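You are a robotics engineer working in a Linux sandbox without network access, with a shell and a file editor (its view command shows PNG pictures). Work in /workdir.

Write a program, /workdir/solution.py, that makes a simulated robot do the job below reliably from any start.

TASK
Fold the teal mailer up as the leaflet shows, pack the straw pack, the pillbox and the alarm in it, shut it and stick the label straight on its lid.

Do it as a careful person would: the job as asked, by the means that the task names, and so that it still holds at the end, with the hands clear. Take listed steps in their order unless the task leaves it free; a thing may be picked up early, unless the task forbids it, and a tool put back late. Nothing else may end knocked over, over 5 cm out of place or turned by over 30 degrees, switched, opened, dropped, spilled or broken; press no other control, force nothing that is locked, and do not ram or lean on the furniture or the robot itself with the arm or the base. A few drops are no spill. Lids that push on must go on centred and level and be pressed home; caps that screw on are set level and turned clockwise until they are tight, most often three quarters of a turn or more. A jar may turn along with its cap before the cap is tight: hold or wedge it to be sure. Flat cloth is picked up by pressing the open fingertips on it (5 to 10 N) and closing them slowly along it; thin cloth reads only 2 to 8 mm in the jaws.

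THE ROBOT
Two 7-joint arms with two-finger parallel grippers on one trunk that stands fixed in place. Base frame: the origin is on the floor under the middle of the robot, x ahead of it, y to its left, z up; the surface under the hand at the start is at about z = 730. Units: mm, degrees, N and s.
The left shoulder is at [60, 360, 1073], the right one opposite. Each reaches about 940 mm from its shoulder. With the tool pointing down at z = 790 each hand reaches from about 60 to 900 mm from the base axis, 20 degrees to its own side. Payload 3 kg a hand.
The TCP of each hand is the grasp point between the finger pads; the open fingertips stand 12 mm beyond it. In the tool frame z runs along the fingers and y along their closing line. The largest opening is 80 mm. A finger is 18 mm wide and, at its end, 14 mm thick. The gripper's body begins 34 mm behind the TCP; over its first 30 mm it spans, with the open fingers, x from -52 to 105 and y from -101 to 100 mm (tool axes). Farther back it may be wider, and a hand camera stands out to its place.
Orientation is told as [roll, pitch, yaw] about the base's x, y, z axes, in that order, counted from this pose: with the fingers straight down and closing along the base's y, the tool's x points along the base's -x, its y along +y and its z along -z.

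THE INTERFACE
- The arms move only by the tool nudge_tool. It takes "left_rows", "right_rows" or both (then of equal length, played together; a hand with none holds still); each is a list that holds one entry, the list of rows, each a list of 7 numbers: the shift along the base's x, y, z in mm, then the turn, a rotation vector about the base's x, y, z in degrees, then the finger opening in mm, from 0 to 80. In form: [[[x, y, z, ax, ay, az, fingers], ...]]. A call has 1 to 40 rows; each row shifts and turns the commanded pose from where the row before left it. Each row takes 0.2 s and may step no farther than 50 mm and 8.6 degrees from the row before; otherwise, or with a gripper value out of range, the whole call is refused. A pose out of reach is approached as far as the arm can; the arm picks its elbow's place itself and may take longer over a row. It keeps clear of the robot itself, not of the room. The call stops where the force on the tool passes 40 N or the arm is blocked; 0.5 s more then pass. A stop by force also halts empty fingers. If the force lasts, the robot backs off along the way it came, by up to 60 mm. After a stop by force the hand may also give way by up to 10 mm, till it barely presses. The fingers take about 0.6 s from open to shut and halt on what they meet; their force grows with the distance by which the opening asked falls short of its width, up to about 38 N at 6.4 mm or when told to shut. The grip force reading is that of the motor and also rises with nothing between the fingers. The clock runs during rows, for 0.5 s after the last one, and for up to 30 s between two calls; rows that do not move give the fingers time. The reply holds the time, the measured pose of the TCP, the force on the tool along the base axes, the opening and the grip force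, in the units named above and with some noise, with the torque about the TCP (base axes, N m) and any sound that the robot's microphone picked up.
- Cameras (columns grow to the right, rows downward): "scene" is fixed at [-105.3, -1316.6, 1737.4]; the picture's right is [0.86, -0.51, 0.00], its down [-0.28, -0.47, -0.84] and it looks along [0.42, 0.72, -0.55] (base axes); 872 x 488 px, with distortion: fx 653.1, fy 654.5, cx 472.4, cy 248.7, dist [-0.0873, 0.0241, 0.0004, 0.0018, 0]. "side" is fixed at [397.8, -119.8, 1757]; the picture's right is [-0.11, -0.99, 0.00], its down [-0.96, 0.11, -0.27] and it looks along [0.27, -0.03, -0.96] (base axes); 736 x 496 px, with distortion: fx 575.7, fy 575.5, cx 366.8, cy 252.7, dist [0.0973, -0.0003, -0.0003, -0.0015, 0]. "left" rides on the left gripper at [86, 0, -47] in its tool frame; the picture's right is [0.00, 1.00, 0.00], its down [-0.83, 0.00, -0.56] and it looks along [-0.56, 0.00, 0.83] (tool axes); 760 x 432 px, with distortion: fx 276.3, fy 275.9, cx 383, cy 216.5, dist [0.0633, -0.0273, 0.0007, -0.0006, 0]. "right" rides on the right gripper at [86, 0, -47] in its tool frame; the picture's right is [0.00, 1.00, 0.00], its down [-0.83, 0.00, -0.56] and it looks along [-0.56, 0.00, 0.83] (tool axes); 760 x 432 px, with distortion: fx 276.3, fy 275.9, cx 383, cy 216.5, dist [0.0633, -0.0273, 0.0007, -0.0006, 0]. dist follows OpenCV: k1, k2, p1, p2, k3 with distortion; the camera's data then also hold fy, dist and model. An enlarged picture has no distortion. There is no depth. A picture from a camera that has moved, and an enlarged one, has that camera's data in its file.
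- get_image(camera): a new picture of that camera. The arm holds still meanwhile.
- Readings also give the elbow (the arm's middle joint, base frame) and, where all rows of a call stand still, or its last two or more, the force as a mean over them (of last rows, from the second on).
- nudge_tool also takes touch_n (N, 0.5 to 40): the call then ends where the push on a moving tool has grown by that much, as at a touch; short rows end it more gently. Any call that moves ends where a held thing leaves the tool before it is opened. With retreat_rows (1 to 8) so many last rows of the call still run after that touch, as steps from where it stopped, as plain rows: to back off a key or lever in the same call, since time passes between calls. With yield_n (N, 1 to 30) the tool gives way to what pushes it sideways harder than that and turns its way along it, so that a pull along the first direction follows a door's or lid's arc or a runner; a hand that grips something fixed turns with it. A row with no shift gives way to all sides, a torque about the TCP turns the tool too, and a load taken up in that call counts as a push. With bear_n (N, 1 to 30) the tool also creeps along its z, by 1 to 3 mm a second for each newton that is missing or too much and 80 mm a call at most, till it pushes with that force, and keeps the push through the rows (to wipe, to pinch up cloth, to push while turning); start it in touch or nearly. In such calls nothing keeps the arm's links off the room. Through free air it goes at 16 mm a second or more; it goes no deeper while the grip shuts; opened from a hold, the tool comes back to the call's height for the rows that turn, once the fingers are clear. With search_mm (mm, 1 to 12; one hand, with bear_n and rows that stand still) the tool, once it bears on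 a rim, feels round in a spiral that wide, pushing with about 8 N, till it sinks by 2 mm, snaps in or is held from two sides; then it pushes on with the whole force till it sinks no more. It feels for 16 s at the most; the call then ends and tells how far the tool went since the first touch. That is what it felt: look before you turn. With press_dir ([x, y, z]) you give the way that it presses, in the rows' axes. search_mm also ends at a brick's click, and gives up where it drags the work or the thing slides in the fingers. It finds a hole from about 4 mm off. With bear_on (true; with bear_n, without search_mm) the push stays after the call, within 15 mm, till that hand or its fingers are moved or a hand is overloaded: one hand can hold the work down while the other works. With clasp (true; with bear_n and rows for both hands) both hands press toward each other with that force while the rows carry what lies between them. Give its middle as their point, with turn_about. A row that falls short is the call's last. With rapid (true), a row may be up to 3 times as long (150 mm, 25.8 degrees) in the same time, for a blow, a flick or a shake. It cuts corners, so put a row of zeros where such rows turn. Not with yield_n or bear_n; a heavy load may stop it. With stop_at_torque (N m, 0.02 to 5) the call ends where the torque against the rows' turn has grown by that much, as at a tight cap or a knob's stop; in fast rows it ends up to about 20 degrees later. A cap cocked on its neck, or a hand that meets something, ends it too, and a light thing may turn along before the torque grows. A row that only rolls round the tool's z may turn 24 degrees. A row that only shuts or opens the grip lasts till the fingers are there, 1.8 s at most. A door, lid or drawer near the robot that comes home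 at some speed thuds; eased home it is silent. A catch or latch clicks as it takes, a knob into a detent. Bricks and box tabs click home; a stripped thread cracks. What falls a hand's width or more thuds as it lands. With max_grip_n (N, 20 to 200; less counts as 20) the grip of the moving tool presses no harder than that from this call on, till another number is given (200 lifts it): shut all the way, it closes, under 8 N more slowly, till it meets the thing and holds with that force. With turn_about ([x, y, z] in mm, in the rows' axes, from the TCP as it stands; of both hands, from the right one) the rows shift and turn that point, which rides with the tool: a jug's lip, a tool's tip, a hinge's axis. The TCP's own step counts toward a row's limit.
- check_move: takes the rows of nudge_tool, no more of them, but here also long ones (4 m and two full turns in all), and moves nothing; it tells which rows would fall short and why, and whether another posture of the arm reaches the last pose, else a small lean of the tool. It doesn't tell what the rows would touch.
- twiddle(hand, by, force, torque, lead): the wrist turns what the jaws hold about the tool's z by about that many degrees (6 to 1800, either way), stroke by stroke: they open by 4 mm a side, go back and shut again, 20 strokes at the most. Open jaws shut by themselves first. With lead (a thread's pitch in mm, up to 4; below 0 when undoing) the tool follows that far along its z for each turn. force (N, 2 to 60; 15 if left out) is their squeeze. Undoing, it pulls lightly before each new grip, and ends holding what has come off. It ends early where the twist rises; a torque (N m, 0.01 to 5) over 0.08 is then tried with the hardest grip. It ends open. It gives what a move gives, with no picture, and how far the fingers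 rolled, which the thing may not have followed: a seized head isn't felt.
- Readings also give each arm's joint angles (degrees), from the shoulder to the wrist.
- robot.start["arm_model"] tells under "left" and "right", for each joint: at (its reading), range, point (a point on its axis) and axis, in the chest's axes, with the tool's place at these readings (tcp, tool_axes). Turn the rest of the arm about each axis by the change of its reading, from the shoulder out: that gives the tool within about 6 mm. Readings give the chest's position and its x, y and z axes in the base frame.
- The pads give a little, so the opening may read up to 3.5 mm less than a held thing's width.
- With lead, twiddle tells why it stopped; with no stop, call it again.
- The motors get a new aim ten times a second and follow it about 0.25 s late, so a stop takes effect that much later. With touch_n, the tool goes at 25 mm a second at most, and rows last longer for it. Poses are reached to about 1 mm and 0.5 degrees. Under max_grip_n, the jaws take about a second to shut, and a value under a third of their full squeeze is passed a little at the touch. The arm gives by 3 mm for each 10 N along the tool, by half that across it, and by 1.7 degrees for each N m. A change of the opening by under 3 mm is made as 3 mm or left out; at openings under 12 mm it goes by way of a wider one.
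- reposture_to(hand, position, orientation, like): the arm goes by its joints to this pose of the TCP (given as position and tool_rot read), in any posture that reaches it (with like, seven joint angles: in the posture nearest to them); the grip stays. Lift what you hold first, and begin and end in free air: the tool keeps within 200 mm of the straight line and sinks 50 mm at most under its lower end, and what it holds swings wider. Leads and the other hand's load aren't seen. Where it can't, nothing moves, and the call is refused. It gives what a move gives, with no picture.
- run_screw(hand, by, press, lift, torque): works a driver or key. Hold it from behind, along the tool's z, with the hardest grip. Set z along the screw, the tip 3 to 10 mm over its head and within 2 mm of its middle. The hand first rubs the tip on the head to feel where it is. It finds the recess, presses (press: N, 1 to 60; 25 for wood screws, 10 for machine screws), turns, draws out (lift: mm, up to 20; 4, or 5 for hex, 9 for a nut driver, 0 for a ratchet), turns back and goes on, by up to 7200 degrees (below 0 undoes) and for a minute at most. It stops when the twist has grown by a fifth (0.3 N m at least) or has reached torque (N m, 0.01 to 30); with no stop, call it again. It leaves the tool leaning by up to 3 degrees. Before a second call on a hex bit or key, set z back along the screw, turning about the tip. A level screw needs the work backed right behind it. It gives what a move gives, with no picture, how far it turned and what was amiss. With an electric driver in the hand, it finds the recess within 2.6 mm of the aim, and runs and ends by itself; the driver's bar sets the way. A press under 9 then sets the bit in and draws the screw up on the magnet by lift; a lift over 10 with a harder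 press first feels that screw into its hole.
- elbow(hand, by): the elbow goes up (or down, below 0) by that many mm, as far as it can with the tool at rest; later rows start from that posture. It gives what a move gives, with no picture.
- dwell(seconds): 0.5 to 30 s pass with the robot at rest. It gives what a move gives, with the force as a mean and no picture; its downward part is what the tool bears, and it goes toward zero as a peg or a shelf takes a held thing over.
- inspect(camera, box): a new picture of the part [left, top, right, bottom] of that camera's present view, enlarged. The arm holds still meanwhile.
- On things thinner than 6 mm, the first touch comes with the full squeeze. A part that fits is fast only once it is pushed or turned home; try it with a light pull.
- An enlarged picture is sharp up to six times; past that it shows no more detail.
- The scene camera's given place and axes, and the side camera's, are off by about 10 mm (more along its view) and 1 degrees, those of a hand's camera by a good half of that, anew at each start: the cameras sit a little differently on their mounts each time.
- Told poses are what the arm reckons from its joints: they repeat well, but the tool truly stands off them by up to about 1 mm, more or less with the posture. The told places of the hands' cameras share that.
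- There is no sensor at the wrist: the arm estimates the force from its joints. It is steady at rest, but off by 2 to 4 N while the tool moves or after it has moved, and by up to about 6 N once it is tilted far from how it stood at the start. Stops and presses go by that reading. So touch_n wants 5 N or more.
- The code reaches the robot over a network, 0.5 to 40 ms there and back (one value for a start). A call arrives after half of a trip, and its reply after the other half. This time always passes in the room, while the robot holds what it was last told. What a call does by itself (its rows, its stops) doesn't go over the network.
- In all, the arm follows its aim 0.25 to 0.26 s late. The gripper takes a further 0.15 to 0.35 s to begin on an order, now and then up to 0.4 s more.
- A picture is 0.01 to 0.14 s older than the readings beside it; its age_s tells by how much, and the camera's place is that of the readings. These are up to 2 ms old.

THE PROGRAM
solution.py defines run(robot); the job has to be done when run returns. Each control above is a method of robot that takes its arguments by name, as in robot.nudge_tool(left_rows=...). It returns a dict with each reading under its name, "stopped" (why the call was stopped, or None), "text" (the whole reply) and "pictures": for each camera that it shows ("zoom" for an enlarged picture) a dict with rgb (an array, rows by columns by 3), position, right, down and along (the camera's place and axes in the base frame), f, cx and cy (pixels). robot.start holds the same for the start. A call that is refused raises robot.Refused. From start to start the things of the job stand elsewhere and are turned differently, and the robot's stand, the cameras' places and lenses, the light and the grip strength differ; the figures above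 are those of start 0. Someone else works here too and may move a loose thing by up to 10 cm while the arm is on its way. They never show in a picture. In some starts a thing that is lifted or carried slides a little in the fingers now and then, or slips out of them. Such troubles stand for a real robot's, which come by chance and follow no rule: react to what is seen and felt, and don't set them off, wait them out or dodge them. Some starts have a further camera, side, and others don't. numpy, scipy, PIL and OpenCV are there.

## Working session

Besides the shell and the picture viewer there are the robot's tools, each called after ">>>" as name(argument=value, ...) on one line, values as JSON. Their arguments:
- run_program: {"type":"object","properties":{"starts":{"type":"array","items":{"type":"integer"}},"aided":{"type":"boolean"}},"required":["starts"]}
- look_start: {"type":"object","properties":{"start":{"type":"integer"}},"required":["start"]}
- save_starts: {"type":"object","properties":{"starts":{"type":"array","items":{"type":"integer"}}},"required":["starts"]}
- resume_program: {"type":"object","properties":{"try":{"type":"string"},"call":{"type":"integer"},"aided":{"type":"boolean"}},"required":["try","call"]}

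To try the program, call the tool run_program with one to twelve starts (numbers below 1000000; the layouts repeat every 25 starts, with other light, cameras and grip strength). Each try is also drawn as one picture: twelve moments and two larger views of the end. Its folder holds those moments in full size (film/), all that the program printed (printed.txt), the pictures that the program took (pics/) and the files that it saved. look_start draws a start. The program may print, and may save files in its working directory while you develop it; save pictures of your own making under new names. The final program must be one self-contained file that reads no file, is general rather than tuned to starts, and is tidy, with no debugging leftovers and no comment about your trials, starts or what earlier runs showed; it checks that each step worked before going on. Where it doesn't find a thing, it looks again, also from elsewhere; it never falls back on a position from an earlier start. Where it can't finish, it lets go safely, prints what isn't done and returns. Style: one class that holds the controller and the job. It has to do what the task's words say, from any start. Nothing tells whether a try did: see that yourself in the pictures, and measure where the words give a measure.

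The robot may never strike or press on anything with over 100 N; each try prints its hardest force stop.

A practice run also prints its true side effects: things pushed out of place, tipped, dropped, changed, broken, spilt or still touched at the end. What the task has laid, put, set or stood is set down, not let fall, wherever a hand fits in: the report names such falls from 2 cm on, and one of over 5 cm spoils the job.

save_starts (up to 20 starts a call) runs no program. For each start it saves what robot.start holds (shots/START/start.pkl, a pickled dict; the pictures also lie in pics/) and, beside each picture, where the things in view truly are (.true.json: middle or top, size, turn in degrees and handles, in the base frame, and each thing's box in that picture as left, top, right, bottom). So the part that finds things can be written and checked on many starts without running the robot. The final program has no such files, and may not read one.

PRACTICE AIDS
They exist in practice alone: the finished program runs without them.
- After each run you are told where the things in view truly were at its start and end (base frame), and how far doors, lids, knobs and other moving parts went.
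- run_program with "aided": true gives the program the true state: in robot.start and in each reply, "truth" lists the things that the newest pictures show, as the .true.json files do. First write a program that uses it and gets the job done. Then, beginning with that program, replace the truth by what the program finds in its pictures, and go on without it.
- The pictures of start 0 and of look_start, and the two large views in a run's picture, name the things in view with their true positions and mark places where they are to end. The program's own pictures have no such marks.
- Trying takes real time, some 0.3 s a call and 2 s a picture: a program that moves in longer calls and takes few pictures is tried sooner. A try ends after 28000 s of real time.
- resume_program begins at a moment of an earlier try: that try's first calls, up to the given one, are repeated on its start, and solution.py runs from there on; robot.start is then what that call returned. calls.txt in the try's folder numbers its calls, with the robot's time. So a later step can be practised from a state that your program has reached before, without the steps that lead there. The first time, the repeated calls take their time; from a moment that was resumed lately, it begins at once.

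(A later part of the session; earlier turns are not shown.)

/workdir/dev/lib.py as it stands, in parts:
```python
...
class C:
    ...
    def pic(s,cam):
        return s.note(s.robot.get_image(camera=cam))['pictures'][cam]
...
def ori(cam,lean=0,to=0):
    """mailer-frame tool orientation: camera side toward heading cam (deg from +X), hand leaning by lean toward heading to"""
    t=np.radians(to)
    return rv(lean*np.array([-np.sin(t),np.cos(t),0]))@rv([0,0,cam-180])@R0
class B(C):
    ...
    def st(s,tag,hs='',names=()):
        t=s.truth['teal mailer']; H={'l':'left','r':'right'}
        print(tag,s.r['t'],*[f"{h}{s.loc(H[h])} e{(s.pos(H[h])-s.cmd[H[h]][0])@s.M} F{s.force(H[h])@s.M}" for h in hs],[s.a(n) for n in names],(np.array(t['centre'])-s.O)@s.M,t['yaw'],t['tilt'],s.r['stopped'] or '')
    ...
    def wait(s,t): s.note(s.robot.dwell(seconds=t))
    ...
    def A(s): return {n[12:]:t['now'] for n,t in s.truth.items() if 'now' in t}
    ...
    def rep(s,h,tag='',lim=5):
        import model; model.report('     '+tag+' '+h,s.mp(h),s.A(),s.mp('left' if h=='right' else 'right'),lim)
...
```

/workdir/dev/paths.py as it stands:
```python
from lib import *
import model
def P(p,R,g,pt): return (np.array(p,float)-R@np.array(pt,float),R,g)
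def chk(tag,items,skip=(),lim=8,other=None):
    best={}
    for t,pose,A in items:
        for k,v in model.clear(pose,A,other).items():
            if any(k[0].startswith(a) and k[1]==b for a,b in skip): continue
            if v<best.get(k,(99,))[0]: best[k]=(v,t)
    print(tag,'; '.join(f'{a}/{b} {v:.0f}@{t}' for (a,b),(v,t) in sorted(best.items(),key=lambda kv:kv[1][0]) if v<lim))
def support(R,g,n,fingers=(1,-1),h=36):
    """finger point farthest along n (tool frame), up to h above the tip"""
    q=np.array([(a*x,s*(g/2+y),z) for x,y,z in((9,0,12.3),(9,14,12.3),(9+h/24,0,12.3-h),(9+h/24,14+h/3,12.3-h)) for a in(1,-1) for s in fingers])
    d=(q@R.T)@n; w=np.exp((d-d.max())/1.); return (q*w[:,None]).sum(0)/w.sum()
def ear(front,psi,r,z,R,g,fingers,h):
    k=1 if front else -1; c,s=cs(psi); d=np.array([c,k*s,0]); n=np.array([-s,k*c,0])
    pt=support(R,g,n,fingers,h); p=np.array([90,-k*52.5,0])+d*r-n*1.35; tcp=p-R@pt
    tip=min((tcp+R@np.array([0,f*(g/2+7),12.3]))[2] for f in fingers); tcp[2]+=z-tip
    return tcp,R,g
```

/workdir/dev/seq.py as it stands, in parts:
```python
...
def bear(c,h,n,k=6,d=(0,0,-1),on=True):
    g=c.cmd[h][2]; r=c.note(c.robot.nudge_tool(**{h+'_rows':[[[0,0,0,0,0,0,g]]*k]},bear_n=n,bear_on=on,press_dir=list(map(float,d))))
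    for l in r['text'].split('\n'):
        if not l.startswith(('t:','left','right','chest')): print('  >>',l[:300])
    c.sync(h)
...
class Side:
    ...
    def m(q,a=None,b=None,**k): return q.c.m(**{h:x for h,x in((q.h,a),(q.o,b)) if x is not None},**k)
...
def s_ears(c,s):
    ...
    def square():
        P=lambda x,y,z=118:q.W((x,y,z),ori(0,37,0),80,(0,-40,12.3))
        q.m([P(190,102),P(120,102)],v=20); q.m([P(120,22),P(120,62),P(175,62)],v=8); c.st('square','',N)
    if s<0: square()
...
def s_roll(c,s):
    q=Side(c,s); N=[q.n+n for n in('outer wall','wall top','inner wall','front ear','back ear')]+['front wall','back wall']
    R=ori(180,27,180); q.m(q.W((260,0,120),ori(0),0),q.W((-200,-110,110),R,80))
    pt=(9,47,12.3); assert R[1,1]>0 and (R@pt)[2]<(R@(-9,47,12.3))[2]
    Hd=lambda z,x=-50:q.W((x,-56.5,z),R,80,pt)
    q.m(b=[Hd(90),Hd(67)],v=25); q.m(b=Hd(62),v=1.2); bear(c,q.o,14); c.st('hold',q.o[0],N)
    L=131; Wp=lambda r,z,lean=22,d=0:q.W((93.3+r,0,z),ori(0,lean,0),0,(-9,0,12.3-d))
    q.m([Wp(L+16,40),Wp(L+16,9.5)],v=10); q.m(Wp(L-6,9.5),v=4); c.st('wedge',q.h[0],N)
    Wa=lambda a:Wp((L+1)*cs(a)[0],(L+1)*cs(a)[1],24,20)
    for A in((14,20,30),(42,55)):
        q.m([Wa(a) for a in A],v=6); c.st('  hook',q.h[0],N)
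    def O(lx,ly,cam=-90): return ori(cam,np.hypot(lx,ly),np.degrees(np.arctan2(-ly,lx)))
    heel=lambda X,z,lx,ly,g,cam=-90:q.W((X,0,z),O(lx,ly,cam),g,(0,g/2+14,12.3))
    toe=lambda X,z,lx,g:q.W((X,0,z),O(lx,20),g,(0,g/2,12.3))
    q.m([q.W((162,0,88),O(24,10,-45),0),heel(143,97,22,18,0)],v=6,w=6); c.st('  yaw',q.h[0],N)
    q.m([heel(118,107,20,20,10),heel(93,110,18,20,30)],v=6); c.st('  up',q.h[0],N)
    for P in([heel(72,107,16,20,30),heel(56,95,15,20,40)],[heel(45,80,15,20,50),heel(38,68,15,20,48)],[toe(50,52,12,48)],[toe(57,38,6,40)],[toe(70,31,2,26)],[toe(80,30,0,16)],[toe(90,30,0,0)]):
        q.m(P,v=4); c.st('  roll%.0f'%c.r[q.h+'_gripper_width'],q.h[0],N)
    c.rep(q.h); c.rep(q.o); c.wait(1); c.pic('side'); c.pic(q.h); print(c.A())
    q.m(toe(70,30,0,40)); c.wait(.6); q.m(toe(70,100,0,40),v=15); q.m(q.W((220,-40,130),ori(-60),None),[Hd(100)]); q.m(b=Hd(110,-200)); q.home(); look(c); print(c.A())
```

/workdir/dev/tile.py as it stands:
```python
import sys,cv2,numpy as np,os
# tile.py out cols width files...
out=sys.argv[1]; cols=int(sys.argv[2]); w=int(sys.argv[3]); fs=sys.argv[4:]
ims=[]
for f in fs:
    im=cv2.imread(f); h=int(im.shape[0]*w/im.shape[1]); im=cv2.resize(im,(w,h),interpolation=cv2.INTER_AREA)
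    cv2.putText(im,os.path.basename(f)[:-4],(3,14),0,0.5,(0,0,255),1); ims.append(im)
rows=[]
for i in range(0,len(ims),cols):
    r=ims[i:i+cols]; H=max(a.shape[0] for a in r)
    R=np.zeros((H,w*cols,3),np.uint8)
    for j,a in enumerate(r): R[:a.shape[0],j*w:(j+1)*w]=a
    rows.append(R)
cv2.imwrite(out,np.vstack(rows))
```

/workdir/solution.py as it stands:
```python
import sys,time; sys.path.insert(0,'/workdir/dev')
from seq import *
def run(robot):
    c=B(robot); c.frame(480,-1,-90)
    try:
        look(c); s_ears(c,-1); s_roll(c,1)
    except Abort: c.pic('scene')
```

```bash
cd /workdir; grep get_image runs/037_start6/calls.txt | tail -6; python3 - <<'E'
s=open('dev/seq.py').read()
s=s.replace("q.m([P(120,22),P(120,62),P(175,62)],v=8)","q.m([P(120,36),P(120,66),P(175,66)],v=8)")
s=s.replace("bear(c,q.o,14)","bear(c,q.o,19)")
s=s.replace("for P in([heel(72,107,16,20,30),heel(56,95,15,20,40)],[heel(45,80,15,20,50),heel(38,68,15,20,48)],[toe(50,52,12,48)],[toe(57,38,6,40)],[toe(70,31,2,26)],[toe(80,30,0,16)],[toe(90,30,0,0)]):","for P in([heel(72,107,16,20,30),heel(56,95,15,20,40),heel(45,80,15,20,50),heel(38,68,15,20,48),toe(50,52,12,48),toe(57,38,6,40),toe(70,32,2,26)],[toe(80,34,0,16)],[toe(86.5,34,0,7)]*3):")
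s=s.replace("    c.rep(q.h); c.rep(q.o); c.wait(1); c.pic('side'); c.pic(q.h); print(c.A())\n","    for n in(10,18,26): bear(c,q.h,n,8,on=False); c.st('  push%.0f'%c.r[q.h+'_gripper_width'],q.h[0],N)\n    c.rep(q.h)\n")
open('dev/seq.py','w').write(s)
E
sed -i 's/look(c); s_ears(c,-1); s_roll(c,1)/look(c); s_roll(c,1)/' solution.py
```

```text
171 381.9 s get_image
172 381.9 s get_image
191 416.2 s get_image
192 416.3 s get_image
199 425.8 s get_image
200 425.8 s get_image
```

>>> resume_program(try="037_start6", call=170, aided=true)

```text
start 6: the program ran to its end; ended at 410 s after 14 calls; force stops 0; side effects: kit box front is still touched; kit box right side is still touched; kit box right inner is still touched; picture: runs/038_start6/film.png
truly, at the start (base frame, mm): teal mailer middle [420.0, -37.0, 731.0], turned -94.0 degrees; straw pack middle [598.0, 343.0, 738.0], turned -98.0 degrees; teal mailer inside top [424.0, -38.0, 733.0], turned -94.0 degrees; pillbox middle [693.0, 340.0, 738.0], turned 52.0 degrees; alarm middle [385.0, 362.0, 737.0], turned -114.0 degrees; label middle [622.0, -354.0, 805.0], turned -68.0 degrees; teal mailer left inner wall middle [432.0, 156.0, 731.0], turned to -0.0 degrees (shut 90.0, open 0.0); teal mailer back wall middle [503.0, -43.0, 731.0], turned to -0.0 degrees (shut 90.0, open 0.0); teal mailer right back ear middle [494.0, -155.0, 731.0], turned to 0.0 degrees (shut 90.0, open 0.0); teal mailer left wall top middle [430.0, 122.0, 731.0], turned to -0.0 degrees (shut 90.0, open 0.0); teal mailer right outer wall middle [412.0, -162.0, 731.0], turned to -0.0 degrees (shut 90.0, open 0.0); teal mailer lid middle [584.0, -48.0, 731.0], turned to -0.0 degrees (shut 90.0, open 0.0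); teal mailer right lid wing middle [577.0, -153.0, 731.0], turned to 0.0 degrees (shut 90.0, open 0.0); teal mailer left outer wall middle [428.0, 87.0, 731.0], turned to -0.0 degrees (shut 90.0, open 0.0); teal mailer right wall top middle [410.0, -197.0, 731.0], turned to -0.0 degrees (shut 90.0, open 0.0); teal mailer front wall middle [337.0, -32.0, 731.0], turned to 0.0 degrees (shut 90.0, open 0.0)
truly, at the end (base frame, mm): teal mailer middle [484.0, 0.0, 731.0], turned -89.0 degrees; straw pack middle [598.0, 343.0, 738.0], turned -98.0 degrees; teal mailer inside top [488.0, 0.0, 733.0], turned -89.0 degrees; pillbox middle [693.0, 340.0, 738.0], turned 52.0 degrees; alarm middle [385.0, 362.0, 737.0], turned -114.0 degrees; label middle [622.0, -354.0, 805.0], turned -68.0 degrees; teal mailer right wall top middle [485.0, -91.0, 794.0], turned to 97.9 degrees (shut 90.0, open 0.0); teal mailer right inner wall middle [484.0, -61.0, 779.0], turned to 22.1 degrees (shut 90.0, open 0.0); teal mailer right outer wall middle [485.0, -94.0, 763.0], turned to 89.4 degrees (shut 90.0, open 0.0); teal mailer right front ear middle [454.0, -91.0, 763.0], turned to 89.4 degrees (shut 90.0, open 0.0); teal mailer right back ear middle [515.0, -90.0, 763.0], turned to 89.4 degrees (shut 90.0, open 0.0); teal mailer front wall middle [430.0, -1.0, 763.0], turned to 86.1 degrees (shut 90.0, open 0.0); teal mailer right lid wing middle [535.0, -105.0, 844.0], turned to -0.9 degrees (shut 90.0, open 0.0); teal mailer left front ear middle [452.0, 89.0, 763.0], turned to 90.3 degrees (shut 90.0, open 0.0); teal mailer back wall middle [537.0, 0.0, 763.0], turned to 86.6 degrees (shut 90.0, open 0.0); teal mailer lid middle [534.0, 0.0, 844.0], turned to 9.5 degrees (shut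 90.0, open 0.0)
truly, parts that move: teal mailer left inner wall turns from 90 (shut) to 0 (open) degrees: -0 at the start, -0 to 16.4 on the way, 16.3 at the end; teal mailer back wall turns from 90 (shut) to 0 (open) degrees: -0 at the start, -0 to 86.6 on the way, 86.6 at the end; teal mailer right back ear turns from 90 (shut) to 0 (open) degrees: 0 at the start, 0 to 89.4 on the way, 89.4 at the end; teal mailer left wall top turns from 90 (shut) to 0 (open) degrees: -0 at the start, -0 to 1 on the way, 0.9 at the end; teal mailer right outer wall turns from 90 (shut) to 0 (open) degrees: -0 at the start, -0.1 to 89.4 on the way, 89.4 at the end; teal mailer lid turns from 90 (shut) to 0 (open) degrees: -0 at the start, -0 to 9.5 on the way, 9.5 at the end; teal mailer right lid wing turns from 90 (shut) to 0 (open) degrees: 0 at the start, -1 to 0 on the way, -0.9 at the end; teal mailer left outer wall turns from 90 (shut) to 0 (open) degrees: -0 at the start, -0 to 0.2 on the way, 0.1 at the end
hold 389.1 l[ -42.1 -102.1   64.9] e[0. 0. 0.] F[-4.  -3.6 18.5] [-0.0, 7.8, 8.4, 91.3, 89.2, 86.4, 89.0] [ 0.3 -0.   2. ] -90.0 0 
wedge 393.9 r[227.3   0.2   6.8] e[0.7 0.2 0.7] F[3.1 0.1 2.3] [0.2, 9.3, 9.7, 91.3, 89.2, 86.2, 89.0] [ 0.3 -0.   2. ] -90.0 0 
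  hook 396.3 r[209.    0.9  44.3] e[1.2 0.8 0.3] F[0.9 2.4 0.3] [11.8, 16.9, 16.5, 91.3, 89.2, 86.2, 89.0] [-0.7  0.   2. ] -90.0 0 
  hook 398.8 r[169.8   0.1  87.1] e[ 0.6 -0.   1. ] F[ 1.3 -1.1 -0.1] [37.1, 19.1, 18.3, 91.3, 89.2, 86.0, 89.0] [-0.7  0.   2. ] -90.0 0 
  yaw 402.5 r[156.9   1.   93.4] e[0.9 0.2 1.5] F[ 2.6 -0.3  0.7] [50.0, 15.9, 15.1, 91.3, 89.2, 85.8, 89.0] [-0.7  1.   2. ] -89.0 0 
  up 404.4 r[121.8   2.2 102.4] e[1.2 0.6 1.1] F[ 1.6 -1.9  0.1] [78.9, 15.1, 14.6, 91.3, 89.2, 86.1, 88.0] [-0.7  1.   2. ] -89.0 0 
STOP stopped in row 25 (left hand): the arm was blocked (hand on something outside); the commanded pose is now the measured one
```

```bash
cd /workdir; cat > /tmp/e.py <<'E'
import sys; sys.path.insert(0,'/workdir/dev')
from paths import *
def O(lx,ly,cam=-90): return ori(cam,np.hypot(lx,ly),np.degrees(np.arctan2(-ly,lx)))
heel=lambda X,z,lx,ly,g,cam=-90:P((X,0,z),O(lx,ly,cam),g,(0,g/2+14,12.3))
toe=lambda X,z,lx,g:P((X,0,z),O(lx,20),g,(0,g/2,12.3))
H=P((-50,-56.5,63),ori(180,27,180),80,(9,47,12.3))
A={'front wall':86,'back wall':87,'lid':10,'tuck flap':10,'left lid wing':24,'left front ear':90,'left back ear':90,'right front ear':90,'right back ear':90}
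for i,p in enumerate([heel(93,110,18,20,30),heel(72,107,16,20,30),heel(56,95,15,20,40),heel(45,80,15,20,50),heel(38,68,15,20,48),toe(50,52,12,48),toe(57,38,6,40),toe(70,32,2,26),toe(86,30,0,7)]): chk(str(i),[(0,p,A)],lim=28,other=H,skip=[('f','right front ear'),('f','right back ear'),('f','floor'),('f','right outer wall')])
chk('H',[(0,H,A)],lim=25)
E
python3 /tmp/e.py; python3 dev/tile.py /tmp/t.png 1 872 $(ls runs/038_start6/pics/*scene.png | tail -1)
```

```text
0 
1 nbox/lid 18@0; nbox/tuck flap 23@0; nbox/right lid wing 23@0
2 nbox/right lid wing 9@0; nbox/lid 10@0; nbox/tuck flap 15@0
3 nbox/right lid wing 11@0; nbox/lid 11@0; nbox/tuck flap 16@0
4 nbox/right lid wing 12@0; nbox/lid 12@0; nbox/tuck flap 20@0; body/right front ear 26@0
5 nbox/right lid wing 14@0; nbox/lid 14@0; body/right front ear 17@0; nbox/tuck flap 25@0
6 body/right front ear 10@0; nbox/right lid wing 15@0; nbox/lid 15@0; body/other f+ 22@0; body/front wall 25@0
7 body/right front ear 7@0; nbox/lid 16@0; nbox/right lid wing 16@0; body/other f+ 20@0; body/front wall 23@0; f-/table 28@0
8 body/right front ear 6@0; nbox/lid 16@0; nbox/right lid wing 16@0; body/front wall 22@0; body/other f+ 22@0; f+/table 27@0; f-/table 27@0
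H f+/front wall -0@0
```

View /tmp/t.png

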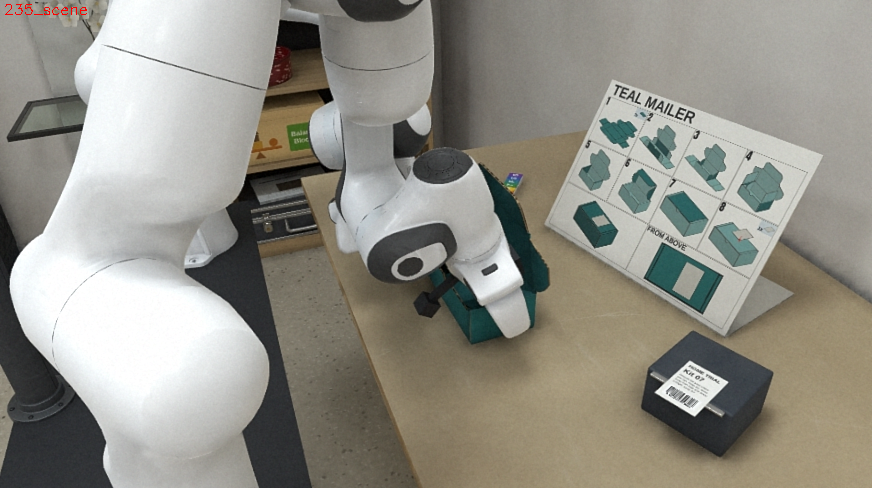

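```bash
cd /workdir; ls; cat solution.py
```

```text
dev
pics
runs
shots
solution.py
start0
import sys,time; sys.path.insert(0,'/workdir/dev')
from seq import *
def run(robot):
    c=B(robot); c.frame(480,-1,-90)
    try:
        look(c); s_roll(c,1)
    except Abort: c.pic('scene')
```

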